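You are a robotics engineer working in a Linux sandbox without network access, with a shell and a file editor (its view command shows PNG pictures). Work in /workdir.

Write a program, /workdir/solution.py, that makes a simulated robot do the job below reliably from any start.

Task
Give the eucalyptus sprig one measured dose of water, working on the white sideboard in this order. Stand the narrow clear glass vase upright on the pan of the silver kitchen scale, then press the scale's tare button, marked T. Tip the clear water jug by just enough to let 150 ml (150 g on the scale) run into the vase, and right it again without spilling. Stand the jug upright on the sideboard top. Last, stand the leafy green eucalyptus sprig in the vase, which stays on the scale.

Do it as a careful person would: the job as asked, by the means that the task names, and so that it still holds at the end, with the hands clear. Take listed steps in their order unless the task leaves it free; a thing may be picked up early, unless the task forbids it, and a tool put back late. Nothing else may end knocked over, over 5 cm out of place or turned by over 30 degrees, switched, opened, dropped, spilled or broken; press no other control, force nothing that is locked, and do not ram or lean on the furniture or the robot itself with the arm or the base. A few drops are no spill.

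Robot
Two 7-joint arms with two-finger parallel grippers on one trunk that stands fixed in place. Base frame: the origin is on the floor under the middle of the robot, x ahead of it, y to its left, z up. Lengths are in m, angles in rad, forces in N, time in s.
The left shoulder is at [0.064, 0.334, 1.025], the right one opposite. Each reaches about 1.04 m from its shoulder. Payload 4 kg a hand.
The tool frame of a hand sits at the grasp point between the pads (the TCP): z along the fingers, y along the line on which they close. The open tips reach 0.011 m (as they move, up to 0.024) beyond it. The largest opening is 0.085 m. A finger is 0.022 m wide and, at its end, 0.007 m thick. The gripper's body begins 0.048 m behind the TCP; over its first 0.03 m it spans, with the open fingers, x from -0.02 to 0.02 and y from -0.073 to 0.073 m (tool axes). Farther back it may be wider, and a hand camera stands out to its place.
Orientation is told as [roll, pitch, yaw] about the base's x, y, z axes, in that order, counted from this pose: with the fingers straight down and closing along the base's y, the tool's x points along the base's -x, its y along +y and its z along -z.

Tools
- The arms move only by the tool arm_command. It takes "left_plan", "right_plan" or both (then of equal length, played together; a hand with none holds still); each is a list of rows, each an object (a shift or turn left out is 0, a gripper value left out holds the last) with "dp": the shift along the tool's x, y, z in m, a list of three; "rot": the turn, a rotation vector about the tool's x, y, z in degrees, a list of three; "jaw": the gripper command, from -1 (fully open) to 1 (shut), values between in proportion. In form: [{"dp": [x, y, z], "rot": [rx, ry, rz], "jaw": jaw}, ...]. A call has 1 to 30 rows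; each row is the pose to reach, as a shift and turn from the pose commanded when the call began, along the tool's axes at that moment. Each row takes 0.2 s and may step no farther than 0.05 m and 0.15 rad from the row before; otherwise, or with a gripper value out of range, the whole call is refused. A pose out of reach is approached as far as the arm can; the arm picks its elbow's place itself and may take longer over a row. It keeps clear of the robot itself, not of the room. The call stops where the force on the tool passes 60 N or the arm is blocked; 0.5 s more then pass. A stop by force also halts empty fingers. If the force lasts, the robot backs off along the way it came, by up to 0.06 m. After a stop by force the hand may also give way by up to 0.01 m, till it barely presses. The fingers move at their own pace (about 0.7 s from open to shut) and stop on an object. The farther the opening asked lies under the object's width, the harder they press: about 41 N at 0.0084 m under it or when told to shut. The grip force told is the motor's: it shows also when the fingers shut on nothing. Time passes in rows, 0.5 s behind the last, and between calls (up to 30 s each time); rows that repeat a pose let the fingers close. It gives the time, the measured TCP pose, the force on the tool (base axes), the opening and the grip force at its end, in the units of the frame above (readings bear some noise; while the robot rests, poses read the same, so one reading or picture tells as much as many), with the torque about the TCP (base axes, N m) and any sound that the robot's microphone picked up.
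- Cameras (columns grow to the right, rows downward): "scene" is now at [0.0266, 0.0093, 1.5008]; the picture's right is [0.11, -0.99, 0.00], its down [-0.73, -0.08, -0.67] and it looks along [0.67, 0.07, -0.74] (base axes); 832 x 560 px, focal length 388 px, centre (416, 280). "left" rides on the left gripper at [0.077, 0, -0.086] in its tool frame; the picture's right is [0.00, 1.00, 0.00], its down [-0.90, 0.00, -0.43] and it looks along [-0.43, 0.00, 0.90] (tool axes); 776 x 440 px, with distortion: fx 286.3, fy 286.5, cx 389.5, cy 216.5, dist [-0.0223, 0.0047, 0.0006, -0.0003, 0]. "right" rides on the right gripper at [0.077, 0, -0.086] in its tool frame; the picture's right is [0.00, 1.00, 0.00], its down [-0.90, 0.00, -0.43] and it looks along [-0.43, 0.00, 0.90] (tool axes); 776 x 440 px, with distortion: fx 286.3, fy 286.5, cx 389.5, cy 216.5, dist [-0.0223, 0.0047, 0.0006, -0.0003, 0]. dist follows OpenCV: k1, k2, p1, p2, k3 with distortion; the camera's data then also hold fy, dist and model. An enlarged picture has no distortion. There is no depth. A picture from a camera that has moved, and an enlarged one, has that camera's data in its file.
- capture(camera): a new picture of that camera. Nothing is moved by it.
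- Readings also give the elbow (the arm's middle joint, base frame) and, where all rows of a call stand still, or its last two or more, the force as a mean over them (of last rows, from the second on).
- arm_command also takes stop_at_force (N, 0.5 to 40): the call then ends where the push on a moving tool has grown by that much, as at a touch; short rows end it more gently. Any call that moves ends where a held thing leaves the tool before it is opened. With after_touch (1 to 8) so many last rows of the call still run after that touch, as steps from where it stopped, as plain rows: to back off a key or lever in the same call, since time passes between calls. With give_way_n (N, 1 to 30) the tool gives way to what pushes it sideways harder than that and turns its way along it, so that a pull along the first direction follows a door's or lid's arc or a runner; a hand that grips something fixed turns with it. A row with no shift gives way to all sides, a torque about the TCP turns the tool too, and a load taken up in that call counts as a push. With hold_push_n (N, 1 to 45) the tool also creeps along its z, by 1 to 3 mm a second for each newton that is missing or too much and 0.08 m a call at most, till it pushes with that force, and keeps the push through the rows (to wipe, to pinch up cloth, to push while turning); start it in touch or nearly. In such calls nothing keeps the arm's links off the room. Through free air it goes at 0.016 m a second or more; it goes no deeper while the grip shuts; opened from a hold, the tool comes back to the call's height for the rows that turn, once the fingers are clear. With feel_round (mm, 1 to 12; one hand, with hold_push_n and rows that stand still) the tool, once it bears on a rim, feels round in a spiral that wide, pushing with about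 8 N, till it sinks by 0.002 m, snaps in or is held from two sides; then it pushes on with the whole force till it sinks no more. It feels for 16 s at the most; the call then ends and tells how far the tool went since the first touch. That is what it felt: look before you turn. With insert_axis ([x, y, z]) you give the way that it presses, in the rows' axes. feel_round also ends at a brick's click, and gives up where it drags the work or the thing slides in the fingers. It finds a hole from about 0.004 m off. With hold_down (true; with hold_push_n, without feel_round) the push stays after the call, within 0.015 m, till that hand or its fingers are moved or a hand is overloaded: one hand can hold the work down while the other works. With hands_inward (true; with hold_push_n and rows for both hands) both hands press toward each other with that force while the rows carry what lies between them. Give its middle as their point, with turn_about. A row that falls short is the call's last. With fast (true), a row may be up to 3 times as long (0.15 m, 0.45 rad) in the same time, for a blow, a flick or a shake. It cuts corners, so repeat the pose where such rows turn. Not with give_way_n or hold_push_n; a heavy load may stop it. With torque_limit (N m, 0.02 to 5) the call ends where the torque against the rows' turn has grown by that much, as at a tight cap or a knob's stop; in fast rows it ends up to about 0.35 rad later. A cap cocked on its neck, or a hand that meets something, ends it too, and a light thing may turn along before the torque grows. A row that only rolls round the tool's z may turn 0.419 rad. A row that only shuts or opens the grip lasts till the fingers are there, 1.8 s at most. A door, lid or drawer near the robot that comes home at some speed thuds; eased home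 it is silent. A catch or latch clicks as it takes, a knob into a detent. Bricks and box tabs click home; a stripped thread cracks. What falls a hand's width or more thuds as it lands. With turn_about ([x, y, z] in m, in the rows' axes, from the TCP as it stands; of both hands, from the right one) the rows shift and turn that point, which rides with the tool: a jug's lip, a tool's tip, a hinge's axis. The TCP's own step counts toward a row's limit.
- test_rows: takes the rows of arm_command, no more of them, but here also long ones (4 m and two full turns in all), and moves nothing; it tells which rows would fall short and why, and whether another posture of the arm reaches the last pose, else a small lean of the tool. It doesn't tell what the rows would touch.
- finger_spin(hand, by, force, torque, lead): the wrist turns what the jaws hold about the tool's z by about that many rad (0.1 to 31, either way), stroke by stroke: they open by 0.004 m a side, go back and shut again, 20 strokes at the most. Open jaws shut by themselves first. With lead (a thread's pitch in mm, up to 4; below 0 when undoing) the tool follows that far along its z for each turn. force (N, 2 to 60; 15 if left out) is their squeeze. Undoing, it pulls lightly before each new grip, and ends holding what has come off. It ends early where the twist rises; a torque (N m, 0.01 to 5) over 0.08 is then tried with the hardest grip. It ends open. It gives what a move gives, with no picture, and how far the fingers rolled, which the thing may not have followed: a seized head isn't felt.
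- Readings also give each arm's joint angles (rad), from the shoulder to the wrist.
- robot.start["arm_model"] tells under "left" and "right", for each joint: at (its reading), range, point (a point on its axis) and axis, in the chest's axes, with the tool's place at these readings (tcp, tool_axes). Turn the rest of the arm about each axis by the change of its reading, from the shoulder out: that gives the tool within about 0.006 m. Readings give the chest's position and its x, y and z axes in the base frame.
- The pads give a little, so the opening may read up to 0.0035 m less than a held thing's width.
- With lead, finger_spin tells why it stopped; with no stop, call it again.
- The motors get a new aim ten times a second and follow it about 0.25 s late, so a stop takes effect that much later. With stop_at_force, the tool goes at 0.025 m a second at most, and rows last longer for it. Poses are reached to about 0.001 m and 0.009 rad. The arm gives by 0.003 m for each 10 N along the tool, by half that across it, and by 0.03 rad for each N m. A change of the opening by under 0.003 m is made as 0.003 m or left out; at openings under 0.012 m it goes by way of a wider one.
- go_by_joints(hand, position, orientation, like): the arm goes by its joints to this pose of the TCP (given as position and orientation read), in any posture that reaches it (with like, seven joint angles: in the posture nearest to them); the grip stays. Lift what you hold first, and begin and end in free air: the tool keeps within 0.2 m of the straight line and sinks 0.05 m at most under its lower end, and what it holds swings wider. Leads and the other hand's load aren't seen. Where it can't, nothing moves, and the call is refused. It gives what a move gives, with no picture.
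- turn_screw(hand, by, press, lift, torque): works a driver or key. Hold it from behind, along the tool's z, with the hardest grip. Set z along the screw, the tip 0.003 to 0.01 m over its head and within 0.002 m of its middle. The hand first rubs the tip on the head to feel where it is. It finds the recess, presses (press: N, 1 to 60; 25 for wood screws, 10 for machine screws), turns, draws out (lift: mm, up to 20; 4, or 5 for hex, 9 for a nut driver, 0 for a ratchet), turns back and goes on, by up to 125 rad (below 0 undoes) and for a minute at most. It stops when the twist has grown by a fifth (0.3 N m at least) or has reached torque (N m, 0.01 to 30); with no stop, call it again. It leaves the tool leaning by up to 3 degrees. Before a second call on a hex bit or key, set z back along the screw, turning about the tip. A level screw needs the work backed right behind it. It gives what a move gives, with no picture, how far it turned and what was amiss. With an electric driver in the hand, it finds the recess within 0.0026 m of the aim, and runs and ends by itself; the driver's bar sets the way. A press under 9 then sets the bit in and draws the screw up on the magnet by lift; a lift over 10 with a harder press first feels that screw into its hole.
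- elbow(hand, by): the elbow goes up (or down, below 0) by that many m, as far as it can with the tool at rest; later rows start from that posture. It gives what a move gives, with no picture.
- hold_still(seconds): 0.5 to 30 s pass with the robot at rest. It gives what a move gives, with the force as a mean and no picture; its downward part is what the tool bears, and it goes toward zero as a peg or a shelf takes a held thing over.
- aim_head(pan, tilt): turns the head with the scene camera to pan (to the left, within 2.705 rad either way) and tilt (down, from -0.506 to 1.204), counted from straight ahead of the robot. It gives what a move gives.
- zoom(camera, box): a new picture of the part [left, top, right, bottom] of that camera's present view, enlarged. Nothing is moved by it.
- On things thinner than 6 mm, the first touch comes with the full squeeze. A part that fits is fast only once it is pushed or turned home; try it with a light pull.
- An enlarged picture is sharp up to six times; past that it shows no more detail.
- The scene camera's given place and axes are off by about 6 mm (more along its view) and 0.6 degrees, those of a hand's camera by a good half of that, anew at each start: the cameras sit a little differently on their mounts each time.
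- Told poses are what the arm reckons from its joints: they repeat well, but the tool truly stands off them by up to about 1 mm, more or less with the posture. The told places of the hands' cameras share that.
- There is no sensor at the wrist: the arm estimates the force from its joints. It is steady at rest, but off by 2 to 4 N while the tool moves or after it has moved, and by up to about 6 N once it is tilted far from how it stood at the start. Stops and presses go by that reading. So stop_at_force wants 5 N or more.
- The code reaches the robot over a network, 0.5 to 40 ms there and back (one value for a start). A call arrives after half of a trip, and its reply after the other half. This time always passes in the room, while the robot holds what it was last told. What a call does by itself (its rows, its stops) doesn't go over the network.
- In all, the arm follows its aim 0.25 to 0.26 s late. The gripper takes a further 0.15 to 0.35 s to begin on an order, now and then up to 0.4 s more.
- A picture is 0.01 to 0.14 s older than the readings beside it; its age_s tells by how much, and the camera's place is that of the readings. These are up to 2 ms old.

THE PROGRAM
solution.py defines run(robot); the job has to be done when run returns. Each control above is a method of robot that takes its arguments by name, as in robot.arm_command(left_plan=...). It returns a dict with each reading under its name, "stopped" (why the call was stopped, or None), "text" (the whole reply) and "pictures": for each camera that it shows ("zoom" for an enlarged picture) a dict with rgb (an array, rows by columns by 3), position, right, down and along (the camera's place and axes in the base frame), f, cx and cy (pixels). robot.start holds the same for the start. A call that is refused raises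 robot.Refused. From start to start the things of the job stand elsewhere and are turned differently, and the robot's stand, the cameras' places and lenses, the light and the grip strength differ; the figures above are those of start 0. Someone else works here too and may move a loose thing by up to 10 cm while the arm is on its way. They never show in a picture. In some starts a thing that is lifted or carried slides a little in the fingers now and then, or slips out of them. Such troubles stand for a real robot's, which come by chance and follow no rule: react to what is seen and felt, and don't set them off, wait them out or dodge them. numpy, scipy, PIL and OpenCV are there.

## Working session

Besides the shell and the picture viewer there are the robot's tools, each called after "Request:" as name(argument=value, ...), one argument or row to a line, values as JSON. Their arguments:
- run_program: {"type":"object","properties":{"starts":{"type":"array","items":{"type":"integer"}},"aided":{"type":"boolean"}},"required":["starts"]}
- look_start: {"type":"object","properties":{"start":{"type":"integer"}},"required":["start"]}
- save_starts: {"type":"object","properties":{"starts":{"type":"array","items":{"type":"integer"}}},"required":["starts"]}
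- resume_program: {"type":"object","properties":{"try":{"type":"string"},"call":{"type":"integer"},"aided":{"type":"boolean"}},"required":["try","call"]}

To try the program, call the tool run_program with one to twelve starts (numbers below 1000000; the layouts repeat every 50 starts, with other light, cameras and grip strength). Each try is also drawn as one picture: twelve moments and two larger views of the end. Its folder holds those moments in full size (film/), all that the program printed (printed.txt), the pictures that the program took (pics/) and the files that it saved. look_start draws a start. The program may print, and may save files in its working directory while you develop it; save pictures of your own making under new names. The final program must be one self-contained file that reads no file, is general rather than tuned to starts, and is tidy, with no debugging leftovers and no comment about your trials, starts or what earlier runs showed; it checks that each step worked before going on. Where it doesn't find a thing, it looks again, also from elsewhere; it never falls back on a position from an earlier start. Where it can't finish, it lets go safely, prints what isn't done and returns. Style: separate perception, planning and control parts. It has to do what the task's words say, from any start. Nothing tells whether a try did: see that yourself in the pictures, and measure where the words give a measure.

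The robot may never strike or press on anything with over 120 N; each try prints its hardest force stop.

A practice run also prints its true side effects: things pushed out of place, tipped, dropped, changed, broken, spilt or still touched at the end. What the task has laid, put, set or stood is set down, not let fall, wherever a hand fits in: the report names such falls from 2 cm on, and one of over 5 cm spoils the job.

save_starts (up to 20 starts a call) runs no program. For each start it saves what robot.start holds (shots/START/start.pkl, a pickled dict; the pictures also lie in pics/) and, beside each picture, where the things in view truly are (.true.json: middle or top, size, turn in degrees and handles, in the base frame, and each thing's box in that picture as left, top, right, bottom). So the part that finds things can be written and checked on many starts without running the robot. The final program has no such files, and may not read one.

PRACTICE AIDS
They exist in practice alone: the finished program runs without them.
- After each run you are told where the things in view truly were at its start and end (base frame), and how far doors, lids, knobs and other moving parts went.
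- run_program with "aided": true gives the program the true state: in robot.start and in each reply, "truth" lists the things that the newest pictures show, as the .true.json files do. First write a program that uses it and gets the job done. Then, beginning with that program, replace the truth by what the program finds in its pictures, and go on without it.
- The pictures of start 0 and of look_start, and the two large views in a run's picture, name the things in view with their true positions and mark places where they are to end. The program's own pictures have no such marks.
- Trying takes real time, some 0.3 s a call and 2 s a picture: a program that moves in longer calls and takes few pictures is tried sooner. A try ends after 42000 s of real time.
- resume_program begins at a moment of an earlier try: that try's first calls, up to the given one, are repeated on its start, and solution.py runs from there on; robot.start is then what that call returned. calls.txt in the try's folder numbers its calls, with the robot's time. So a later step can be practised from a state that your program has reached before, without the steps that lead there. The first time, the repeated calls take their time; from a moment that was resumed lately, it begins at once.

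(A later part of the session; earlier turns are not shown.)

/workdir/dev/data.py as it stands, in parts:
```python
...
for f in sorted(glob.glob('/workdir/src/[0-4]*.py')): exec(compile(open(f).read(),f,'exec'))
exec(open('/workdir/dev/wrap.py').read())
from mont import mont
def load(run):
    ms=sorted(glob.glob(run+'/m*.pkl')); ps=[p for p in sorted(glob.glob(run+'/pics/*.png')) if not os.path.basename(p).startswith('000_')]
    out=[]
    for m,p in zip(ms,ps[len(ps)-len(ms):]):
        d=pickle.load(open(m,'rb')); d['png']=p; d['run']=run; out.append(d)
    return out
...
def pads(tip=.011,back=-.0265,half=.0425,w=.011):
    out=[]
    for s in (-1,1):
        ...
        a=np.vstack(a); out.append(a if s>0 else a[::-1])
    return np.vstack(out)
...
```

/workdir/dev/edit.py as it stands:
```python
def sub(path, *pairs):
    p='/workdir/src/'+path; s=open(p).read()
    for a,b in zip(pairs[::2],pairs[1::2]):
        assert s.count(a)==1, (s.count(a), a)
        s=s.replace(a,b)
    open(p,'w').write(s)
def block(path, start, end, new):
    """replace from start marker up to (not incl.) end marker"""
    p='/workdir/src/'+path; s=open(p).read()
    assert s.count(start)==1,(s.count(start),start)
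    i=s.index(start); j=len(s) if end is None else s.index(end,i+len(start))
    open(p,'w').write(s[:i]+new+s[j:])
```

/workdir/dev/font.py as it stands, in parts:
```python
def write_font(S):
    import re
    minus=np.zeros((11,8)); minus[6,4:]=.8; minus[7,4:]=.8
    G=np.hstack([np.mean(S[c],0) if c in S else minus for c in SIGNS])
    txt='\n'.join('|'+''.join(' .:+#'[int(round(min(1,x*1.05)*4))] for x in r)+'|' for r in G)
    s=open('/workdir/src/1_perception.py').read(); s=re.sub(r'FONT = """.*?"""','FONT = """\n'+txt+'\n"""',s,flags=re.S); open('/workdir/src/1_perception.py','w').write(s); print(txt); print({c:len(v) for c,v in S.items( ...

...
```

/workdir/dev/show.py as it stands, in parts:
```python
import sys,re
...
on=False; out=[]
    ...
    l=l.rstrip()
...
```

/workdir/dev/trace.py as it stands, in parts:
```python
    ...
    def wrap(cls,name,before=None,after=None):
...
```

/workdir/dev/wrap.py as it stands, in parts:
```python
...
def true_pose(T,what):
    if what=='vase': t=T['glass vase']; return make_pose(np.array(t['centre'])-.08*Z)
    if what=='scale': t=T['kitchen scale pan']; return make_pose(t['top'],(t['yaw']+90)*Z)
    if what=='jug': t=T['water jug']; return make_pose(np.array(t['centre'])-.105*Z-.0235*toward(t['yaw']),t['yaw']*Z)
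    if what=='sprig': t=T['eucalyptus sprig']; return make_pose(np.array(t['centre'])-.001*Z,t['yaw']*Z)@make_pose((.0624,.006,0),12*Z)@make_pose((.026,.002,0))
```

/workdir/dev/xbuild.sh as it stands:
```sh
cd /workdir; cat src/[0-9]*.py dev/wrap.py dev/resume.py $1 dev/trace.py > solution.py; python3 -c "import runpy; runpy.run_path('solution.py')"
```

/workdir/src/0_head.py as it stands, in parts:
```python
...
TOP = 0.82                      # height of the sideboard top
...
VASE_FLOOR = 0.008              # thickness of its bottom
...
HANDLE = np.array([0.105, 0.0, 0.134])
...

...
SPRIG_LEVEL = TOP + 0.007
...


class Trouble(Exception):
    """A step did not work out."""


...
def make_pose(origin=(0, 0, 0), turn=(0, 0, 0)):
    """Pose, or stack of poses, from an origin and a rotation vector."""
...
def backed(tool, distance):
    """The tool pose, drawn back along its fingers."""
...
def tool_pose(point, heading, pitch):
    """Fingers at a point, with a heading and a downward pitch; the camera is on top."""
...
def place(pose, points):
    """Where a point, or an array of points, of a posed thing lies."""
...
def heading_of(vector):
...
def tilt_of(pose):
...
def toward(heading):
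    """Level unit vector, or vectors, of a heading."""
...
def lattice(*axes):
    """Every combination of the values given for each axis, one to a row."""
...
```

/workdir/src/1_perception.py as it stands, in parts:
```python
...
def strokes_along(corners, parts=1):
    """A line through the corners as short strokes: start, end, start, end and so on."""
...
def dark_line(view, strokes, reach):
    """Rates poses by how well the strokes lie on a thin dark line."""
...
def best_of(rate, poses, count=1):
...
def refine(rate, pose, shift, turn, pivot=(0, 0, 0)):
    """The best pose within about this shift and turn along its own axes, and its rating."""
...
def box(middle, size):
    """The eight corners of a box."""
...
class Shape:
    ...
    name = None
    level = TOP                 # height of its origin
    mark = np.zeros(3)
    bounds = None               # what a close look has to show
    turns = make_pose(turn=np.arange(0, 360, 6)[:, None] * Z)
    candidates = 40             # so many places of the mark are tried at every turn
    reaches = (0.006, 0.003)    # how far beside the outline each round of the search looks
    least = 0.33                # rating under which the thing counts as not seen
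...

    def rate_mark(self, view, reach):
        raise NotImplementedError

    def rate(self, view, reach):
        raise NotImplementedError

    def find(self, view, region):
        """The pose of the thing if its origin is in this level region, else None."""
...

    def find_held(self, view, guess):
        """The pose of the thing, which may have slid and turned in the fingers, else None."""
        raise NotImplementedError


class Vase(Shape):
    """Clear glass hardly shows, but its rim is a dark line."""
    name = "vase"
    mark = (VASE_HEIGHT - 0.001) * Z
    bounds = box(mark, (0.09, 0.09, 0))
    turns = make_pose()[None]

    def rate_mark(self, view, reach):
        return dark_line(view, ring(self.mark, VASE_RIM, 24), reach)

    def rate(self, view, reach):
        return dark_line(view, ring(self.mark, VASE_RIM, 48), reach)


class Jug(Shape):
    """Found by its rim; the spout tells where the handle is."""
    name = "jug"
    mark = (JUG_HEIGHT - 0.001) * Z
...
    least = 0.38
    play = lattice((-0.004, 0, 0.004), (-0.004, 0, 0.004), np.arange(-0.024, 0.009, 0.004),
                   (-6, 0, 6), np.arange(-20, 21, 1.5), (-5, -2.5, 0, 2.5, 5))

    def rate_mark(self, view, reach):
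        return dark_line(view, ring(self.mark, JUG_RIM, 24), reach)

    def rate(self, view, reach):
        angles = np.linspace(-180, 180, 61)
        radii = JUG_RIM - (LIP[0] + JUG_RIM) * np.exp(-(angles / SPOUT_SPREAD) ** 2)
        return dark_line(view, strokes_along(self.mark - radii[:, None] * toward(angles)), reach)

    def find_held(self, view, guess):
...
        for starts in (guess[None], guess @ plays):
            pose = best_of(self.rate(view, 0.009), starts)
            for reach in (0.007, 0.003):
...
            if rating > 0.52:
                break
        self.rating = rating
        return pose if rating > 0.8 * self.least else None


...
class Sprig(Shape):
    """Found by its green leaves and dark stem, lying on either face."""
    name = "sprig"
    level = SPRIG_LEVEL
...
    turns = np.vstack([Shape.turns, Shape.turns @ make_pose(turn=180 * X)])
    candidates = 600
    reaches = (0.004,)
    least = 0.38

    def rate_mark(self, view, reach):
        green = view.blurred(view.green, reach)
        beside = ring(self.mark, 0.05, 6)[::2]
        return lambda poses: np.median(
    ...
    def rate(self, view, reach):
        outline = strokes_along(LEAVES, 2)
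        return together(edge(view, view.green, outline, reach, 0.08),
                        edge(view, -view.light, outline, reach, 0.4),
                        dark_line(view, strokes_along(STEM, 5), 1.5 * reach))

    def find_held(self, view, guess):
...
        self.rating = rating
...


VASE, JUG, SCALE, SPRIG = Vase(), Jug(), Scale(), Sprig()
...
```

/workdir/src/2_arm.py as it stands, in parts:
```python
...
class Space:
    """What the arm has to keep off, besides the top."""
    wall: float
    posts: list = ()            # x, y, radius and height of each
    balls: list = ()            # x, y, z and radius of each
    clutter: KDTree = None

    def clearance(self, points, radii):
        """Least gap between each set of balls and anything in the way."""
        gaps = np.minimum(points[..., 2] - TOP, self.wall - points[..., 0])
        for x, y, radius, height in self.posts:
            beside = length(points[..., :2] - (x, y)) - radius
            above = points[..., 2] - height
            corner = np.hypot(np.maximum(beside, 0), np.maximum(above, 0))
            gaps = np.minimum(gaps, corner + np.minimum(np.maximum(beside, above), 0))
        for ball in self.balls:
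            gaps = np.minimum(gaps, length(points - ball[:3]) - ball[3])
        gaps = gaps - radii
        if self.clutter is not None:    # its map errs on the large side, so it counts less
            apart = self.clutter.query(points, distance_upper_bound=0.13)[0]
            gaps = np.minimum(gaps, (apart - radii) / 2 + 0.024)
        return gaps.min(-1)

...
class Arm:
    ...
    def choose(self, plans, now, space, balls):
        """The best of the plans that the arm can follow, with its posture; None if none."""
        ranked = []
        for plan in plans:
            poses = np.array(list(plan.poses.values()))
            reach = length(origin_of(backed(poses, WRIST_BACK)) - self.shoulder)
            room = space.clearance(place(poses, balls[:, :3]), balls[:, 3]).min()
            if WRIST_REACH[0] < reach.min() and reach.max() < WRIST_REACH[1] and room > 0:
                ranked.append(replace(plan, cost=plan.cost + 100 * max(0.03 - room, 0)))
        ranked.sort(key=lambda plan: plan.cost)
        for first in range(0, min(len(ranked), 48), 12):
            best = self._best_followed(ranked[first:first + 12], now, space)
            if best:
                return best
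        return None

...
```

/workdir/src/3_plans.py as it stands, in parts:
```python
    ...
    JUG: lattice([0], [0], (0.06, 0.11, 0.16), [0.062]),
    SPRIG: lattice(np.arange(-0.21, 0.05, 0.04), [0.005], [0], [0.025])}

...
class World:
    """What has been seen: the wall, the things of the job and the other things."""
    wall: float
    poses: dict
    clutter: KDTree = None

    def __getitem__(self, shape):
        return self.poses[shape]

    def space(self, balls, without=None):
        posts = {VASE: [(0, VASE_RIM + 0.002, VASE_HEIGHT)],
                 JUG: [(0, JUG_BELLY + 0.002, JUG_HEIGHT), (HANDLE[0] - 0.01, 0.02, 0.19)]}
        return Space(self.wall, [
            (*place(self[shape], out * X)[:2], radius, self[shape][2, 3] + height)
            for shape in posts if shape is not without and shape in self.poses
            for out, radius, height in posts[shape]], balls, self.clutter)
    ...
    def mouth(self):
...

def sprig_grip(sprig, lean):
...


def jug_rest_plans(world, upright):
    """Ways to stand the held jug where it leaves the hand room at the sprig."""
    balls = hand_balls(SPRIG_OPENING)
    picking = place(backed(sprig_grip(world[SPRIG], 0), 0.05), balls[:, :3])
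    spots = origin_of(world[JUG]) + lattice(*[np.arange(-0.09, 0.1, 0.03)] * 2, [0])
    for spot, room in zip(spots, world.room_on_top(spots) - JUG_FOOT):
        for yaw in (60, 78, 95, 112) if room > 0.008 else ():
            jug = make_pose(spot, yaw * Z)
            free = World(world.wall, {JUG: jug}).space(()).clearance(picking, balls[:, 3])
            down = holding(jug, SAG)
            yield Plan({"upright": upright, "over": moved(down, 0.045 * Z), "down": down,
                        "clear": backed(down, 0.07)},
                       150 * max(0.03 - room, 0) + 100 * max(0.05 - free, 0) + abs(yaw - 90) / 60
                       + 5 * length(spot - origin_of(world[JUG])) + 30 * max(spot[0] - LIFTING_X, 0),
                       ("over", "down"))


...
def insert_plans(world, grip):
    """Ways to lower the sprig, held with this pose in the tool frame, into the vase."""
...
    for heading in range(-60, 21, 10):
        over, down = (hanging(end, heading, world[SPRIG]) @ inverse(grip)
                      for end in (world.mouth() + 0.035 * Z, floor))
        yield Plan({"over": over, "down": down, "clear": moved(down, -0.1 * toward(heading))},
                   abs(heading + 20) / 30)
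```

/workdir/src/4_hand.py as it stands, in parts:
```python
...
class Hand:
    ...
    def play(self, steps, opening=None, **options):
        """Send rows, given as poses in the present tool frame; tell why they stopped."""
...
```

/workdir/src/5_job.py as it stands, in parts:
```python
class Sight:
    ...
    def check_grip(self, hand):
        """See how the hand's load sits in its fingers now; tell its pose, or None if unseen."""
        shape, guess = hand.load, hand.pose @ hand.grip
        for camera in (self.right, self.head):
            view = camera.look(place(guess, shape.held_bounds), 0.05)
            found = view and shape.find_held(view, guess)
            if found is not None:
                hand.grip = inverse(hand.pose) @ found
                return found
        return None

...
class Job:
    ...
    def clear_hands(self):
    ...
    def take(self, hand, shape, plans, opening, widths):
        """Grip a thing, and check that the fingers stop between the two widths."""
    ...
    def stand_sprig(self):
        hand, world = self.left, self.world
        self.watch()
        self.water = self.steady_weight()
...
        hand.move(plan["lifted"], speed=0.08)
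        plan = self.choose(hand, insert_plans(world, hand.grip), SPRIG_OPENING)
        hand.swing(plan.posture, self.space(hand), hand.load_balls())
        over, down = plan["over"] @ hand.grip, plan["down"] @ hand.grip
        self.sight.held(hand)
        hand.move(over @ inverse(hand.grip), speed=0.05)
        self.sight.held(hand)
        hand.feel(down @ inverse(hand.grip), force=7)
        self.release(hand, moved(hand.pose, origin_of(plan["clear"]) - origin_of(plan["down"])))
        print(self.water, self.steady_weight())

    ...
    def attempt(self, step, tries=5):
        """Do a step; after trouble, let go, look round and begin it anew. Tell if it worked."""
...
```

View /workdir/dev/v/w.png

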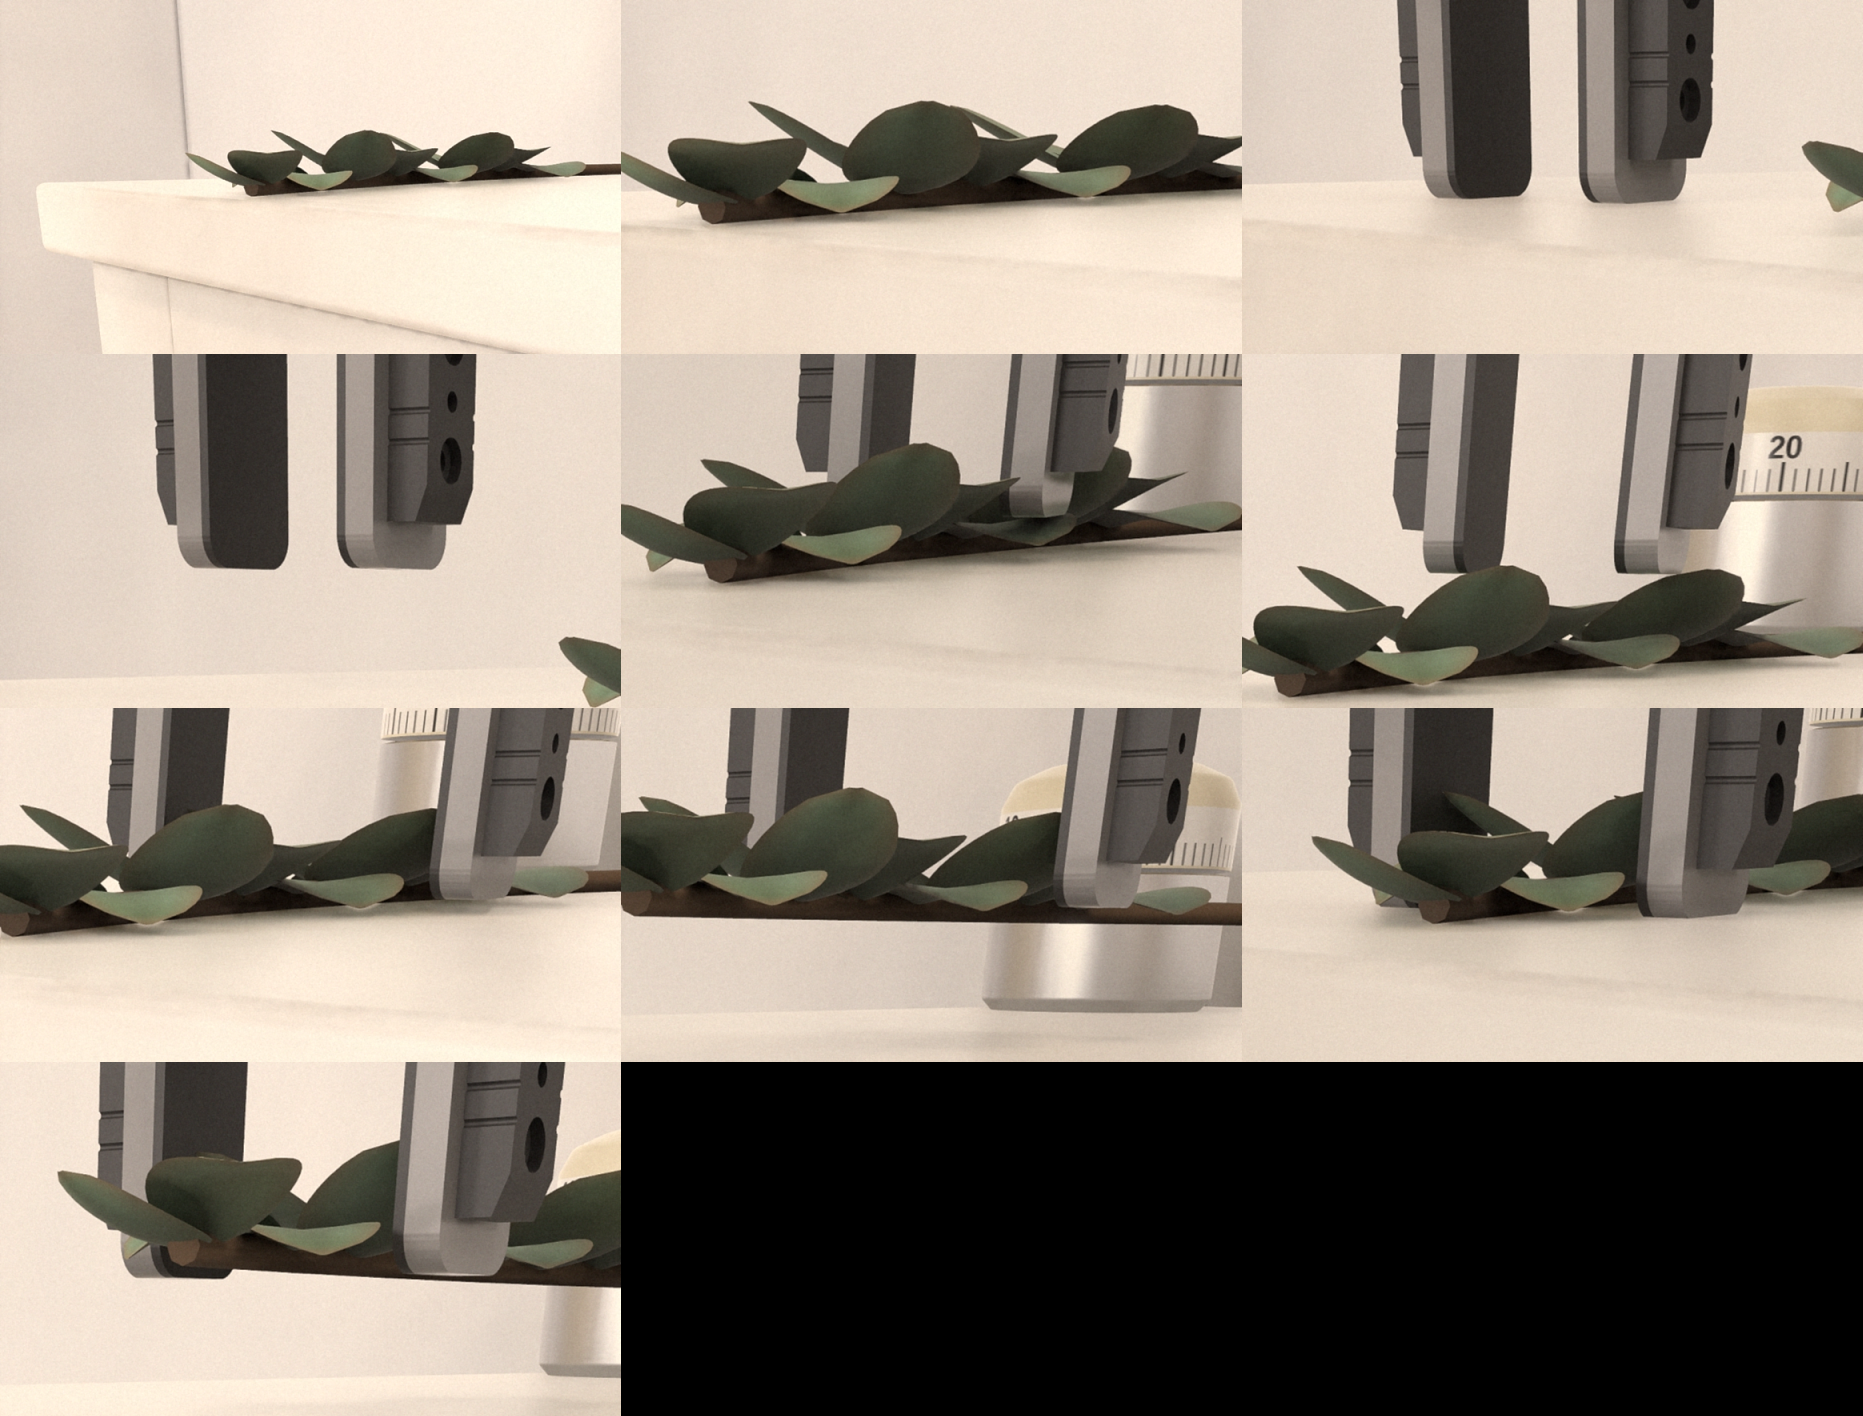

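```bash
cd /workdir && python3 -c "
import json,glob,collections
c=collections.Counter()
for f in glob.glob('shots/*/**/*scene*.true.json',recursive=True):
    d=json.load(open(f)); d=d if isinstance(d,list) else d.get('things',d)
    c.update(str(t['size']) for t in d if 'sprig' in str(t))
print(c)"; grep -n "SPRIG_WIDTH" src/*.py; cat > /tmp/e.py <<'EOF'
exec(open('/workdir/dev/edit.py').read())
import numpy as np
block('0_head.py','# Sprig, as it lies','\n\nclass Trouble','''# Sprig, as it lies: x toward the tip, origin under the pair of leaves that the fingers take.
# Both leaves of that pair stand high off the top, so that they sit deep between the pads.
SPRIG_LEVEL = TOP + 0.007
LEAF_HEIGHT = 0.014
LEAF_SPACING = 0.024
STEM = np.array([[-223, 19, -3], [-161, 6, -3], [-136, 2, -3]]) / 1000     # its bare part
LEAVES = np.array([                                                         # their outline
    [-126, 20, 0], [-134, -14, 0], [-120, -29, 0], [-96, -28, 0], [-73, -27, 0], [-49, -25, 0],
    [-26, -23, 0], [-2, -19, 0], [19, -14, 0], [42, -9, 0], [50, 8, 0], [42, 20, 0], [19, 18, 0],
    [-1, 19, 0], [-24, 19, 0], [-47, 19, 0], [-69, 22, 0], [-91, 25, 0], [-114, 28, 0],
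    [-126, 20, 0]]) / 1000
''')
block('1_perception.py','    hold = np.zeros(3)          # where','\n    def rate_mark','''    held_bounds = None          # what a look has to show while it is in the hand
''')
block('1_perception.py','    def find_held(self, view, guess):','class Vase','''    def find_held(self, view, guess):
        """The pose of the thing, which may have slid and turned in the fingers, else None."""
        raise NotImplementedError


''')
sub('1_perception.py','''    bounds = box(mark, (0.13, 0.13, 0))
''','''    bounds = held_bounds = box(mark, (0.13, 0.13, 0))
''','''    hold = HANDLE
''','',
'''radii[:, None] * toward(angles)), reach)
''','''radii[:, None] * toward(angles)), reach)

    def find_held(self, view, guess):
        plays = make_pose(HANDLE + self.play[:, :3], self.play[:, 3:]) @ make_pose(-HANDLE)
        for starts in (guess[None], guess @ plays):
            pose = best_of(self.rate(view, 0.009), starts)
            for reach in (0.007, 0.003):
                pose, rating = refine(self.rate(view, reach), pose, reach / 2, 400 * reach, HANDLE)
            if rating > 0.52:
                break
        self.rating = rating
        return pose if rating > 0.8 * self.least else None
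''',
'''    bounds = box(-0.06 * X, (0.28, 0.07, 0))
''','''    bounds = box(-0.086 * X, (0.28, 0.07, 0))
    held_bounds = STEM
''',
'''    level = SPRIG_LEVEL
''','''    level = SPRIG_LEVEL
    mark = -2 * LEAF_SPACING * X
''',
'''    play = lattice(np.arange(-0.024, 0.013, 0.006), [0], (-0.005, 0, 0.005),
                   (-20, 0, 20), np.arange(-30, 31, 2), np.arange(-12, 13, 2))
''','',
'''                        dark_line(view, strokes_along(STEM, 5), 1.5 * reach))
''','''                        dark_line(view, strokes_along(STEM, 5), 1.5 * reach))

    def find_held(self, view, guess):
        rate = dark_line(view, strokes_along(STEM, 10), 0.007)
        swings = make_pose(turn=np.arange(-35, 35, 0.4)[:, None] * Y)
        pose, rating = refine(rate, best_of(rate, guess @ swings), 0.002, Y)
        self.rating = rating
        return pose if rating > 0.55 else None
''')
block('3_plans.py','def sprig_grip(','def jug_rest_plans','''def sprig_grip(sprig, lean):
    """Fingers down across the leaves, leaning by so much, their ends just over the top."""
    face_down = sprig[2, 2] < 0         # then the next pair of leaves stands higher
    leaves = place(sprig, -face_down * LEAF_SPACING * X) * (X + Y) + (TOP + LEAF_HEIGHT) * Z
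    cosine, sine, _ = toward(abs(lean))
    overlap = (LEAF_HEIGHT - 0.0018 - 0.011 * sine) / cosine
    return backed(tool_pose(leaves, heading_of(sprig[:3, 0]), 90 - lean), 0.022 - overlap)


''')
sub('3_plans.py','''    floor = place(world[VASE], VASE_FLOOR * Z)
''','''    floor = place(world[VASE], (VASE_FLOOR + 0.002) * Z)
''','world.mouth() + 0.045 * Z, floor','world.mouth() + 0.035 * Z, floor',
'np.arange(-0.19, 0.08, 0.04), [0.01]','np.arange(-0.21, 0.05, 0.04), [0.005]')
sub('5_job.py','(0.03, 0.052)','(0.03, 0.048)','place(guess, shape.bounds)','place(guess, shape.held_bounds)')
s=open('/workdir/dev/wrap.py').read().replace("make_pose((.0624,.006,0),12*Z)","make_pose((.0624,.006,0),12*Z)@make_pose((.026,.002,0))"); open('/workdir/dev/wrap.py','w').write(s)
EOF
python3 /tmp/e.py; cat > /tmp/x.py <<'EOF'
def run(robot):
    job=Job(robot); job.attempt(job.look_round); job.attempt(job.stand_vase); job.attempt(job.stand_sprig,3); job.clear_hands()
EOF
sh dev/xbuild.sh /tmp/x.py; timeout 500 python3 dev/t_find.py sprig 2>&1 | tail -12 | cut -c1-400
```

```text
Counter({'[0.273, 0.083, 0.016]': 30})
src/0_head.py:61:SPRIG_WIDTH = 0.044             # across that pair of leaves
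 [ 54.  56.  53.  57.  56.  54.  57.  54.  56.  53.  54.  57.  55.  56.]]
absent [23. 23. 23. 27. 25. 21. 30. 25. 26. 26. 24. 25. 28. 28.]
sprig left zoom sprig 0.47s
[[999.  -1.  -2. 999. 999. 999. 999.  -5. 999. 999. 999. 999. 999.]
 [999.  -9.  -3. 999. 999. 999. 999.  -0. 999. 999. 999. 999. 999.]
 [  0.   1.  -0.   0.   0.   0.   0.  -0.   0.   0.   0.   0.   0.]
 [ 38.  50.  54.  37.  38.  37.  38.  57.  35.  35.  36.  35.  38.]]
sprig left capture sprig 0.58s
[[ 1. -4. -2.  4.  1. -0. -0. -4.  2.  3.  4.  2. -1.]
 [-1.  2. -5.  3.  1.  2. -0. -1.  3. -3.  1.  0. -1.]
 [-0. -1. -0. -1. -0. -1.  0. -1. -1. -1. -0. -0. -0.]
 [56. 54. 54. 54. 55. 54. 56. 56. 54. 52. 53. 53. 55.]]
```

Request:
run_program(
  starts=[21,1,3,6],
  aided=true,
)

```text
start 21: the program crashed; ended at 71 s after 59 calls; force stops 0; side effects: none; picture: runs/021_start21/film.png
truly, at the start (base frame, m): glass vase middle [0.69, -0.246, 0.9], turned 26.0 degrees; kitchen scale pan top [0.728, 0.028, 0.838], turned -90.0 degrees; kitchen scale tare button middle [0.624, -0.027, 0.839], slid to -0.0 (shut 0.0, open 0.002); water jug middle [0.768, 0.238, 0.925], turned 68.0 degrees; sideboard top top [0.762, -0.15, 0.82], turned -90.0 degrees; eucalyptus sprig middle [0.674, 0.42, 0.828], turned -174.0 degrees
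truly, at the end (base frame, m): glass vase middle [0.717, 0.035, 0.918], turned 27.0 degrees; kitchen scale pan top [0.728, 0.028, 0.838], turned -90.0 degrees; kitchen scale tare button middle [0.624, -0.027, 0.839], slid to -0.0 (shut 0.0, open 0.002); water jug middle [0.768, 0.238, 0.925], turned 68.0 degrees; sideboard top top [0.762, -0.15, 0.82], turned -90.0 degrees; eucalyptus sprig middle [0.674, 0.42, 0.828], turned -174.0 degrees; kitchen scale middle [0.71, 0.028, 0.829], turned -90.0 degrees; glue bottle middle [0.86, -0.142, 0.907], turned -100.0 degrees; press wheel middle [0.75, -0.505, 1.114], turned to 0.0 degrees (shut 0.0, open 2400.0)
truly, parts that move: kitchen scale tare button slides from 0 (shut) to 2 (open) mm: -0 at the start, -0 to -0 on the way, -0 at the end; press wheel turns from 0 (shut) to 2400 (open) degrees: 0 at the start, 0 to 0 on the way, 0 at the end; press platen slides from 0 (shut) to 60 (open) mm: 0 at the start, 0 to 0 on the way, 0 at the end; top sideboard drawer slides from 0 (shut) to 328 (open) mm: 0 at the start, 0 to 0 on the way, 0 at the end
Traceback (most recent call last):
  File "solution.py", line 1670, in run
    _run(robot)
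    ~~~~^^^^^^^
  File "solution.py", line 1640, in run
    job=Job(robot); job.attempt(job.look_round); job.attempt(job.stand_vase); job.attempt(job.stand_sprig,3); job.clear_hands()
                                                                              ~~~~~~~~~~~^^^^^^^^^^^^^^^^^^^
  File "solution.py", line 1571, in attempt
    step()
    ~~~~^^
  File "solution.py", line 1650, in g
    try: r=f(self,*a,**k)
           ~^^^^^^^^^^^^^
  File "solution.py", line 1550, in stand_sprig
    plan = self.take(hand, SPRIG, lambda: sprig_plans(world), SPRIG_OPENING, (0.03, 0.048))
  File "solution.py", line 1332, in take
    plan = self.approach(hand, shape, plans, opening)
  File "solution.py", line 1317, in approach
    plan, assumed = self.choose(hand, plans(), opening, shape), self.world[shape]
                    ~~~~~~~~~~~^^^^^^^^^^^^^^^^^^^^^^^^^^^^^^^
  File "solution.py", line 1274, in choose
    plan = self.best(hand, plans, opening, touched)
  File "solution.py", line 1650, in g
    try: r=f(self,*a,**k)
           ~^^^^^^^^^^^^^
  File "solution.py", line 1271, in best
    return hand.arm.choose(plans, hand.posture, self.space(hand, touched), hand_balls(opening))
           ~~~~~~~~~~~~~~~^^^^^^^^^^^^^^^^^^^^^^^^^^^^^^^^^^^^^^^^^^^^^^^^^^^^^^^^^^^^^^^^^^^^^
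  File "solution.py", line 677, in choose
    for plan in plans:
                ^^^^^
  File "solution.py", line 954, in sprig_plans
    grip = sprig_grip(world[SPRIG], lean)
  File "solution.py", line 922, in sprig_grip
    leaves = place(sprig, -face_down * LEAF_SPACING * X) * (X + Y) + (TOP + LEAF_HEIGHT) * Z
                          ^^^^^^^^^^
TypeError: The numpy boolean negative, the `-` operator, is not supported, use the `~` operator or the logical_not function instead.

start 1: the program crashed; ended at 72 s after 63 calls; force stops 0; side effects: none; picture: runs/021_start1/film.png
truly, at the start (base frame, m): glass vase middle [0.735, -0.222, 0.9], turned -7.0 degrees; kitchen scale pan top [0.778, -0.022, 0.838], turned -90.0 degrees; kitchen scale tare button middle [0.674, -0.077, 0.839], slid to -0.0 (shut 0.0, open 0.002); water jug middle [0.84, 0.18, 0.925], turned -80.0 degrees; sideboard top top [0.812, -0.2, 0.82], turned -90.0 degrees; eucalyptus sprig middle [0.695, 0.319, 0.828], turned 85.0 degrees
truly, at the end (base frame, m): glass vase middle [0.764, -0.015, 0.918], turned -8.0 degrees; kitchen scale pan top [0.778, -0.022, 0.838], turned -90.0 degrees; kitchen scale tare button middle [0.674, -0.077, 0.839], slid to -0.0 (shut 0.0, open 0.002); water jug middle [0.84, 0.18, 0.925], turned -80.0 degrees; sideboard top top [0.812, -0.2, 0.82], turned -90.0 degrees; eucalyptus sprig middle [0.695, 0.319, 0.828], turned 85.0 degrees; kitchen scale middle [0.76, -0.022, 0.829], turned -90.0 degrees; glue bottle middle [0.91, -0.192, 0.907], turned -100.0 degrees; press wheel middle [0.8, -0.555, 1.114], turned to 0.0 degrees (shut 0.0, open 2400.0)
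truly, parts that move: kitchen scale tare button slides from 0 (shut) to 2 (open) mm: -0 at the start, -0 to -0 on the way, -0 at the end; press wheel turns from 0 (shut) to 2400 (open) degrees: 0 at the start, 0 to 0 on the way, 0 at the end; press platen slides from 0 (shut) to 60 (open) mm: 0 at the start, 0 to 0 on the way, 0 at the end; top sideboard drawer slides from 0 (shut) to 328 (open) mm: 0 at the start, 0 to 0 on the way, 0 at the end
Traceback (most recent call last):
  File "solution.py", line 1670, in run
    _run(robot)
    ~~~~^^^^^^^
  File "solution.py", line 1640, in run
    job=Job(robot); job.attempt(job.look_round); job.attempt(job.stand_vase); job.attempt(job.stand_sprig,3); job.clear_hands()
                                                                              ~~~~~~~~~~~^^^^^^^^^^^^^^^^^^^
  File "solution.py", line 1571, in attempt
    step()
    ~~~~^^
  File "solution.py", line 1650, in g
    try: r=f(self,*a,**k)
           ~^^^^^^^^^^^^^
  File "solution.py", line 1550, in stand_sprig
    plan = self.take(hand, SPRIG, lambda: sprig_plans(world), SPRIG_OPENING, (0.03, 0.048))
  File "solution.py", line 1332, in take
    plan = self.approach(hand, shape, plans, opening)
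  File "solution.py", line 1317, in approach
    plan, assumed = self.choose(hand, plans(), opening, shape), self.world[shape]
                    ~~~~~~~~~~~^^^^^^^^^^^^^^^^^^^^^^^^^^^^^^^
  File "solution.py", line 1274, in choose
    plan = self.best(hand, plans, opening, touched)
  File "solution.py", line 1650, in g
    try: r=f(self,*a,**k)
           ~^^^^^^^^^^^^^
  File "solution.py", line 1271, in best
    return hand.arm.choose(plans, hand.posture, self.space(hand, touched), hand_balls(opening))
           ~~~~~~~~~~~~~~~^^^^^^^^^^^^^^^^^^^^^^^^^^^^^^^^^^^^^^^^^^^^^^^^^^^^^^^^^^^^^^^^^^^^^
  File "solution.py", line 677, in choose
    for plan in plans:
                ^^^^^
  File "solution.py", line 954, in sprig_plans
    grip = sprig_grip(world[SPRIG], lean)
  File "solution.py", line 922, in sprig_grip
    leaves = place(sprig, -face_down * LEAF_SPACING * X) * (X + Y) + (TOP + LEAF_HEIGHT) * Z
                          ^^^^^^^^^^
TypeError: The numpy boolean negative, the `-` operator, is not supported, use the `~` operator or the logical_not function instead.

start 3: the program crashed; ended at 71 s after 60 calls; force stops 0; side effects: none; picture: runs/021_start3/film.png
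truly, at the start (base frame, m): glass vase middle [0.771, -0.284, 0.9], turned -54.0 degrees; kitchen scale pan top [0.828, -0.085, 0.838], turned -90.0 degrees; kitchen scale tare button middle [0.724, -0.14, 0.839], slid to -0.0 (shut 0.0, open 0.002); water jug middle [0.891, 0.129, 0.925], turned -176.0 degrees; sideboard top top [0.862, -0.25, 0.82], turned -90.0 degrees; eucalyptus sprig middle [0.804, 0.279, 0.828], turned 169.0 degrees
truly, at the end (base frame, m): glass vase middle [0.816, -0.079, 0.918], turned -53.0 degrees; kitchen scale pan top [0.828, -0.085, 0.838], turned -90.0 degrees; kitchen scale tare button middle [0.724, -0.14, 0.839], slid to -0.0 (shut 0.0, open 0.002); water jug middle [0.891, 0.129, 0.925], turned -176.0 degrees; sideboard top top [0.862, -0.25, 0.82], turned -90.0 degrees; eucalyptus sprig middle [0.804, 0.279, 0.828], turned 169.0 degrees; kitchen scale middle [0.81, -0.085, 0.829], turned -90.0 degrees; glue bottle middle [0.96, -0.255, 0.907], turned -100.0 degrees; press wheel middle [0.85, -0.605, 1.114], turned to 0.0 degrees (shut 0.0, open 2400.0); press platen middle [0.85, -0.6, 0.925], slid to 0.0 (shut 0.0, open 0.06)
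truly, parts that move: kitchen scale tare button slides from 0 (shut) to 2 (open) mm: -0 at the start, -0 to -0 on the way, -0 at the end; press wheel turns from 0 (shut) to 2400 (open) degrees: 0 at the start, 0 to 0 on the way, 0 at the end; press platen slides from 0 (shut) to 60 (open) mm: 0 at the start, 0 to 0 on the way, 0 at the end; top sideboard drawer slides from 0 (shut) to 328 (open) mm: 0 at the start, 0 to 0 on the way, 0 at the end
Traceback (most recent call last):
  File "solution.py", line 1670, in run
    _run(robot)
    ~~~~^^^^^^^
  File "solution.py", line 1640, in run
    job=Job(robot); job.attempt(job.look_round); job.attempt(job.stand_vase); job.attempt(job.stand_sprig,3); job.clear_hands()
                                                                              ~~~~~~~~~~~^^^^^^^^^^^^^^^^^^^
  File "solution.py", line 1571, in attempt
    step()
    ~~~~^^
  File "solution.py", line 1650, in g
    try: r=f(self,*a,**k)
           ~^^^^^^^^^^^^^
  File "solution.py", line 1550, in stand_sprig
    plan = self.take(hand, SPRIG, lambda: sprig_plans(world), SPRIG_OPENING, (0.03, 0.048))
  File "solution.py", line 1332, in take
    plan = self.approach(hand, shape, plans, opening)
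  File "solution.py", line 1317, in approach
    plan, assumed = self.choose(hand, plans(), opening, shape), self.world[shape]
                    ~~~~~~~~~~~^^^^^^^^^^^^^^^^^^^^^^^^^^^^^^^
  File "solution.py", line 1274, in choose
    plan = self.best(hand, plans, opening, touched)
  File "solution.py", line 1650, in g
    try: r=f(self,*a,**k)
           ~^^^^^^^^^^^^^
  File "solution.py", line 1271, in best
    return hand.arm.choose(plans, hand.posture, self.space(hand, touched), hand_balls(opening))
           ~~~~~~~~~~~~~~~^^^^^^^^^^^^^^^^^^^^^^^^^^^^^^^^^^^^^^^^^^^^^^^^^^^^^^^^^^^^^^^^^^^^^
  File "solution.py", line 677, in choose
    for plan in plans:
                ^^^^^
  File "solution.py", line 954, in sprig_plans
    grip = sprig_grip(world[SPRIG], lean)
  File "solution.py", line 922, in sprig_grip
    leaves = place(sprig, -face_down * LEAF_SPACING * X) * (X + Y) + (TOP + LEAF_HEIGHT) * Z
                          ^^^^^^^^^^
TypeError: The numpy boolean negative, the `-` operator, is not supported, use the `~` operator or the logical_not function instead.

start 6: the program crashed; ended at 68 s after 59 calls; force stops 0; side effects: none; picture: runs/021_start6/film.png
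truly, at the start (base frame, m): glass vase middle [0.725, -0.195, 0.9], turned 154.0 degrees; kitchen scale pan top [0.878, -0.03, 0.838], turned -90.0 degrees; kitchen scale tare button middle [0.774, -0.085, 0.839], slid to -0.0 (shut 0.0, open 0.002); water jug middle [0.917, 0.163, 0.925], turned 86.0 degrees; sideboard top top [0.862, -0.15, 0.82], turned -90.0 degrees; eucalyptus sprig middle [0.799, 0.436, 0.828], turned -6.0 degrees
truly, at the end (base frame, m): glass vase middle [0.862, -0.031, 0.918], turned 154.0 degrees; kitchen scale pan top [0.878, -0.03, 0.838], turned -90.0 degrees; kitchen scale tare button middle [0.774, -0.085, 0.839], slid to -0.0 (shut 0.0, open 0.002); water jug middle [0.917, 0.163, 0.925], turned 86.0 degrees; sideboard top top [0.862, -0.15, 0.82], turned -90.0 degrees; eucalyptus sprig middle [0.799, 0.436, 0.828], turned -6.0 degrees; press wheel middle [0.85, -0.505, 1.114], turned to 0.0 degrees (shut 0.0, open 2400.0); kitchen scale middle [0.86, -0.03, 0.829], turned -90.0 degrees; glue bottle middle [1.01, -0.2, 0.907], turned -100.0 degrees; press platen middle [0.85, -0.5, 0.925], slid to 0.0 (shut 0.0, open 0.06)
truly, parts that move: kitchen scale tare button slides from 0 (shut) to 2 (open) mm: -0 at the start, -0 to -0 on the way, -0 at the end; press wheel turns from 0 (shut) to 2400 (open) degrees: 0 at the start, 0 to 0 on the way, 0 at the end; press platen slides from 0 (shut) to 60 (open) mm: 0 at the start, 0 to 0 on the way, 0 at the end; top sideboard drawer slides from 0 (shut) to 328 (open) mm: 0 at the start, 0 to 0 on the way, 0 at the end
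Traceback (most recent call last):
  File "solution.py", line 1670, in run
    _run(robot)
    ~~~~^^^^^^^
  File "solution.py", line 1640, in run
    job=Job(robot); job.attempt(job.look_round); job.attempt(job.stand_vase); job.attempt(job.stand_sprig,3); job.clear_hands()
                                                                              ~~~~~~~~~~~^^^^^^^^^^^^^^^^^^^
  File "solution.py", line 1571, in attempt
    step()
    ~~~~^^
  File "solution.py", line 1650, in g
    try: r=f(self,*a,**k)
           ~^^^^^^^^^^^^^
  File "solution.py", line 1550, in stand_sprig
    plan = self.take(hand, SPRIG, lambda: sprig_plans(world), SPRIG_OPENING, (0.03, 0.048))
  File "solution.py", line 1332, in take
    plan = self.approach(hand, shape, plans, opening)
  File "solution.py", line 1317, in approach
    plan, assumed = self.choose(hand, plans(), opening, shape), self.world[shape]
                    ~~~~~~~~~~~^^^^^^^^^^^^^^^^^^^^^^^^^^^^^^^
  File "solution.py", line 1274, in choose
    plan = self.best(hand, plans, opening, touched)
  File "solution.py", line 1650, in g
    try: r=f(self,*a,**k)
           ~^^^^^^^^^^^^^
  File "solution.py", line 1271, in best
    return hand.arm.choose(plans, hand.posture, self.space(hand, touched), hand_balls(opening))
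           ~~~~~~~~~~~~~~~^^^^^^^^^^^^^^^^^^^^^^^^^^^^^^^^^^^^^^^^^^^^^^^^^^^^^^^^^^^^^^^^^^^^^
  File "solution.py", line 677, in choose
    for plan in plans:
                ^^^^^
  File "solution.py", line 954, in sprig_plans
    grip = sprig_grip(world[SPRIG], lean)
  File "solution.py", line 922, in sprig_grip
    leaves = place(sprig, -face_down * LEAF_SPACING * X) * (X + Y) + (TOP + LEAF_HEIGHT) * Z
                          ^^^^^^^^^^
TypeError: The numpy boolean negative, the `-` operator, is not supported, use the `~` operator or the logical_not function instead.
```

```bash
cd /workdir && cat > /tmp/e.py <<'EOF'
exec(open('/workdir/dev/edit.py').read())
sub('3_plans.py','''    face_down = sprig[2, 2] < 0         # then the next pair of leaves stands higher
    leaves = place(sprig, -face_down * LEAF_SPACING * X) * (X + Y) + (TOP + LEAF_HEIGHT) * Z
''','''    pair = 0 if tilt_of(sprig) < 90 else -1     # face down, the next pair of leaves stands higher
    leaves = place(sprig, pair * LEAF_SPACING * X) * (X + Y) + (TOP + LEAF_HEIGHT) * Z
''')
sub('2_arm.py','''    """What the arm has to keep off, besides the top."""
''','''    """What the arm has to keep off."""
''','''    clutter: KDTree = None

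    def clearance''','''    clutter: KDTree = None
    top: float = TOP

    def clearance''','points[..., 2] - TOP, self.wall','points[..., 2] - self.top, self.wall',
'''        ranked = []
''','''        ranked, things = [], replace(space, top=-np.inf)    # the plans mind the top themselves
''','room = space.clearance(place(poses, balls','room = things.clearance(place(poses, balls')
EOF
python3 /tmp/e.py; sh dev/xbuild.sh /tmp/x.py; timeout 500 python3 dev/t_plan.py 1 6 21 2>&1 | tail -30 | cut -c1-260; python3 dev/show.py 021_start6 '## stand_vase' '## stand_sprig' vase | tail -12 | cut -c1-190
```

```text
1 jug [0.84 0.2 ] -80 vase:1.2 tare:0.9 watch:0.7 turn20 turn85 pour:1.3 rest:0.9 [0.81 0.23] 95 sprig:0.6 lean0 insert:1.1 5s
6 jug [0.92 0.14] 86 vase:1.3 tare:1.0 watch:0.6 slide[0.8  0.14] pour:2.1 rest:0.6 [0.8  0.14] 95 sprig:2.6 lean26 insert:1.8 2s
21 jug [0.76 0.22] 68 vase:2.1 tare:0.9 watch:0.8 pour:1.3 rest:1.0 [0.76 0.22] 78 sprig:0.9 lean0 insert:1.7 2s
36 t=38.5 {right: 15 stop_at_force: 10} p=[.726 -.196 .9052] w=.0853 g=.0 F=[-.2 .9 .1]   T:[.725 -.195 .9] y154.0 t0
37 t=40.1 {right: 1} p=[.7261 -.1957 .9055] w=.0707 g=33.6 F=[-.1 .9 1.0]   T:[.725 -.195 .9] y154.0 t0
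38 t=41.8 {right: 6} p=[.7259 -.1959 .9458] w=.0707 g=33.5 F=[-.9 1.1 -2.8]   T:[.725 -.195 .94] y154.0 t0
 > glance scale scene .02 [872 -32 838] y-1 t0.0 r=.55
40 t=45.6 {right: 16} p=[.8631 -.0311 .945] w=.0707 g=33.8 F=[-1.5 -1.5 -1.7]   T:[.862 -.031 .939] y154.0 t0
41 t=48.8 {right: 19 stop_at_force: 5.5} p=[.8629 -.0312 .9236] w=.0707 g=33.2 F=[-1.6 -.1 2.9] stopped in row 13 (right hand): touch; the commanded pose now lies on the rows line as far alo
42 t=50.2 {right: 10 stop_at_force: 5.5} p=[.8626 -.0315 .9236] w=.0707 g=34.2 F=[-.9 -.3 2.8] stopped in row 5 (right hand): touch; the commanded pose now lies on the rows line as far along
43 t=51.3 {right: 1} p=[.8626 -.0315 .9239] w=.0853 g=.0 F=[-.8 -.3 3.3]   T:[.862 -.031 .918] y154.0 t0
44 t=54.4 {right: 13} p=[.7518 .0095 1.0286] w=.0853 g=.1 F=[-.9 .3 .5]   T:[.862 -.031 .918] y154.0 t0
 > glance scale right .03 [880 -30 838] y0 t0.0 r=.56
 > glance scale right .03 [880 -30 838] y0 t0.0 r=.56
 > glance vase right .03 [862 -32 838] y0 t0.0 r=.61
```

Request:
run_program(
  starts=[21,1,3],
  aided=true,
)

```text
start 21: the program ran to its end; ended at 303 s after 310 calls; force stops 0; side effects: none; picture: runs/022_start21/film.png
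truly, at the start (base frame, m): glass vase middle [0.69, -0.246, 0.9], turned 26.0 degrees; kitchen scale pan top [0.728, 0.028, 0.838], turned -90.0 degrees; kitchen scale tare button middle [0.624, -0.027, 0.839], slid to -0.0 (shut 0.0, open 0.002); water jug middle [0.768, 0.238, 0.925], turned 68.0 degrees; sideboard top top [0.762, -0.15, 0.82], turned -90.0 degrees; eucalyptus sprig middle [0.674, 0.42, 0.828], turned -174.0 degrees
truly, at the end (base frame, m): glass vase middle [0.717, 0.035, 0.918], turned 26.0 degrees; kitchen scale pan top [0.728, 0.028, 0.838], turned -90.0 degrees; kitchen scale tare button middle [0.624, -0.027, 0.839], slid to -0.0 (shut 0.0, open 0.002); water jug middle [0.768, 0.238, 0.925], turned 68.0 degrees; sideboard top top [0.762, -0.15, 0.82], turned -90.0 degrees; eucalyptus sprig middle [0.674, 0.42, 0.828], turned -174.0 degrees; press wheel middle [0.75, -0.505, 1.114], turned to 0.0 degrees (shut 0.0, open 2400.0); press platen middle [0.75, -0.5, 0.925], slid to 0.0 (shut 0.0, open 0.06)
truly, parts that move: kitchen scale tare button slides from 0 (shut) to 2 (open) mm: -0 at the start, -0 to -0 on the way, -0 at the end; press wheel turns from 0 (shut) to 2400 (open) degrees: 0 at the start, 0 to 0 on the way, 0 at the end; press platen slides from 0 (shut) to 60 (open) mm: 0 at the start, 0 to 0 on the way, 0 at the end; top sideboard drawer slides from 0 (shut) to 328 (open) mm: 0 at the start, 0 to 0 on the way, 0 at the end; dial turns from 0 (shut) to 355 (open) degrees: 0 at the start, 0 to 0 on the way, 0 at the end
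Trouble: the sprig does not stay in one place
Trouble: the sprig does not stay in one place
Trouble: the sprig does not stay in one place

start 1: the program ran to its end; ended at 271 s after 305 calls; force stops 0; side effects: none; picture: runs/022_start1/film.png
truly, at the start (base frame, m): glass vase middle [0.735, -0.222, 0.9], turned -7.0 degrees; kitchen scale pan top [0.778, -0.022, 0.838], turned -90.0 degrees; kitchen scale tare button middle [0.674, -0.077, 0.839], slid to -0.0 (shut 0.0, open 0.002); water jug middle [0.84, 0.18, 0.925], turned -80.0 degrees; sideboard top top [0.812, -0.2, 0.82], turned -90.0 degrees; eucalyptus sprig middle [0.695, 0.319, 0.828], turned 85.0 degrees
truly, at the end (base frame, m): glass vase middle [0.764, -0.015, 0.918], turned -7.0 degrees; kitchen scale pan top [0.778, -0.022, 0.838], turned -90.0 degrees; kitchen scale tare button middle [0.674, -0.077, 0.839], slid to -0.0 (shut 0.0, open 0.002); water jug middle [0.84, 0.18, 0.925], turned -80.0 degrees; sideboard top top [0.812, -0.2, 0.82], turned -90.0 degrees; eucalyptus sprig middle [0.695, 0.319, 0.828], turned 85.0 degrees; press wheel middle [0.8, -0.555, 1.114], turned to 0.0 degrees (shut 0.0, open 2400.0)
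truly, parts that move: kitchen scale tare button slides from 0 (shut) to 2 (open) mm: -0 at the start, -0 to -0 on the way, -0 at the end; press wheel turns from 0 (shut) to 2400 (open) degrees: 0 at the start, 0 to 0 on the way, 0 at the end; press platen slides from 0 (shut) to 60 (open) mm: 0 at the start, 0 to 0 on the way, 0 at the end; top sideboard drawer slides from 0 (shut) to 328 (open) mm: 0 at the start, 0 to 0 on the way, 0 at the end; dial turns from 0 (shut) to 355 (open) degrees: 0 at the start, 0 to 0 on the way, 0 at the end
Trouble: the sprig does not stay in one place
Trouble: the sprig does not stay in one place
Trouble: the sprig does not stay in one place

start 3: the program ran to its end; ended at 303 s after 334 calls; force stops 0; side effects: none; picture: runs/022_start3/film.png
truly, at the start (base frame, m): glass vase middle [0.771, -0.284, 0.9], turned -54.0 degrees; kitchen scale pan top [0.828, -0.085, 0.838], turned -90.0 degrees; kitchen scale tare button middle [0.724, -0.14, 0.839], slid to -0.0 (shut 0.0, open 0.002); water jug middle [0.891, 0.129, 0.925], turned -176.0 degrees; sideboard top top [0.862, -0.25, 0.82], turned -90.0 degrees; eucalyptus sprig middle [0.804, 0.279, 0.828], turned 169.0 degrees
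truly, at the end (base frame, m): glass vase middle [0.817, -0.079, 0.918], turned -53.0 degrees; kitchen scale pan top [0.828, -0.085, 0.838], turned -90.0 degrees; kitchen scale tare button middle [0.724, -0.14, 0.839], slid to -0.0 (shut 0.0, open 0.002); water jug middle [0.891, 0.129, 0.925], turned -176.0 degrees; sideboard top top [0.862, -0.25, 0.82], turned -90.0 degrees; eucalyptus sprig middle [0.866, 0.259, 0.828], turned 168.0 degrees; press wheel middle [0.85, -0.605, 1.114], turned to 0.0 degrees (shut 0.0, open 2400.0)
truly, parts that move: kitchen scale tare button slides from 0 (shut) to 2 (open) mm: -0 at the start, -0 to -0 on the way, -0 at the end; press wheel turns from 0 (shut) to 2400 (open) degrees: 0 at the start, 0 to 0 on the way, 0 at the end; press platen slides from 0 (shut) to 60 (open) mm: 0 at the start, 0 to 0 on the way, 0 at the end; top sideboard drawer slides from 0 (shut) to 328 (open) mm: 0 at the start, 0 to 0 on the way, 0 at the end; dial turns from 0 (shut) to 355 (open) degrees: 0 at the start, 0 to 0 on the way, 0 at the end
Trouble: the sprig does not stay in one place
Trouble: the sprig does not stay in one place
Trouble: the sprig does not stay in one place
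```

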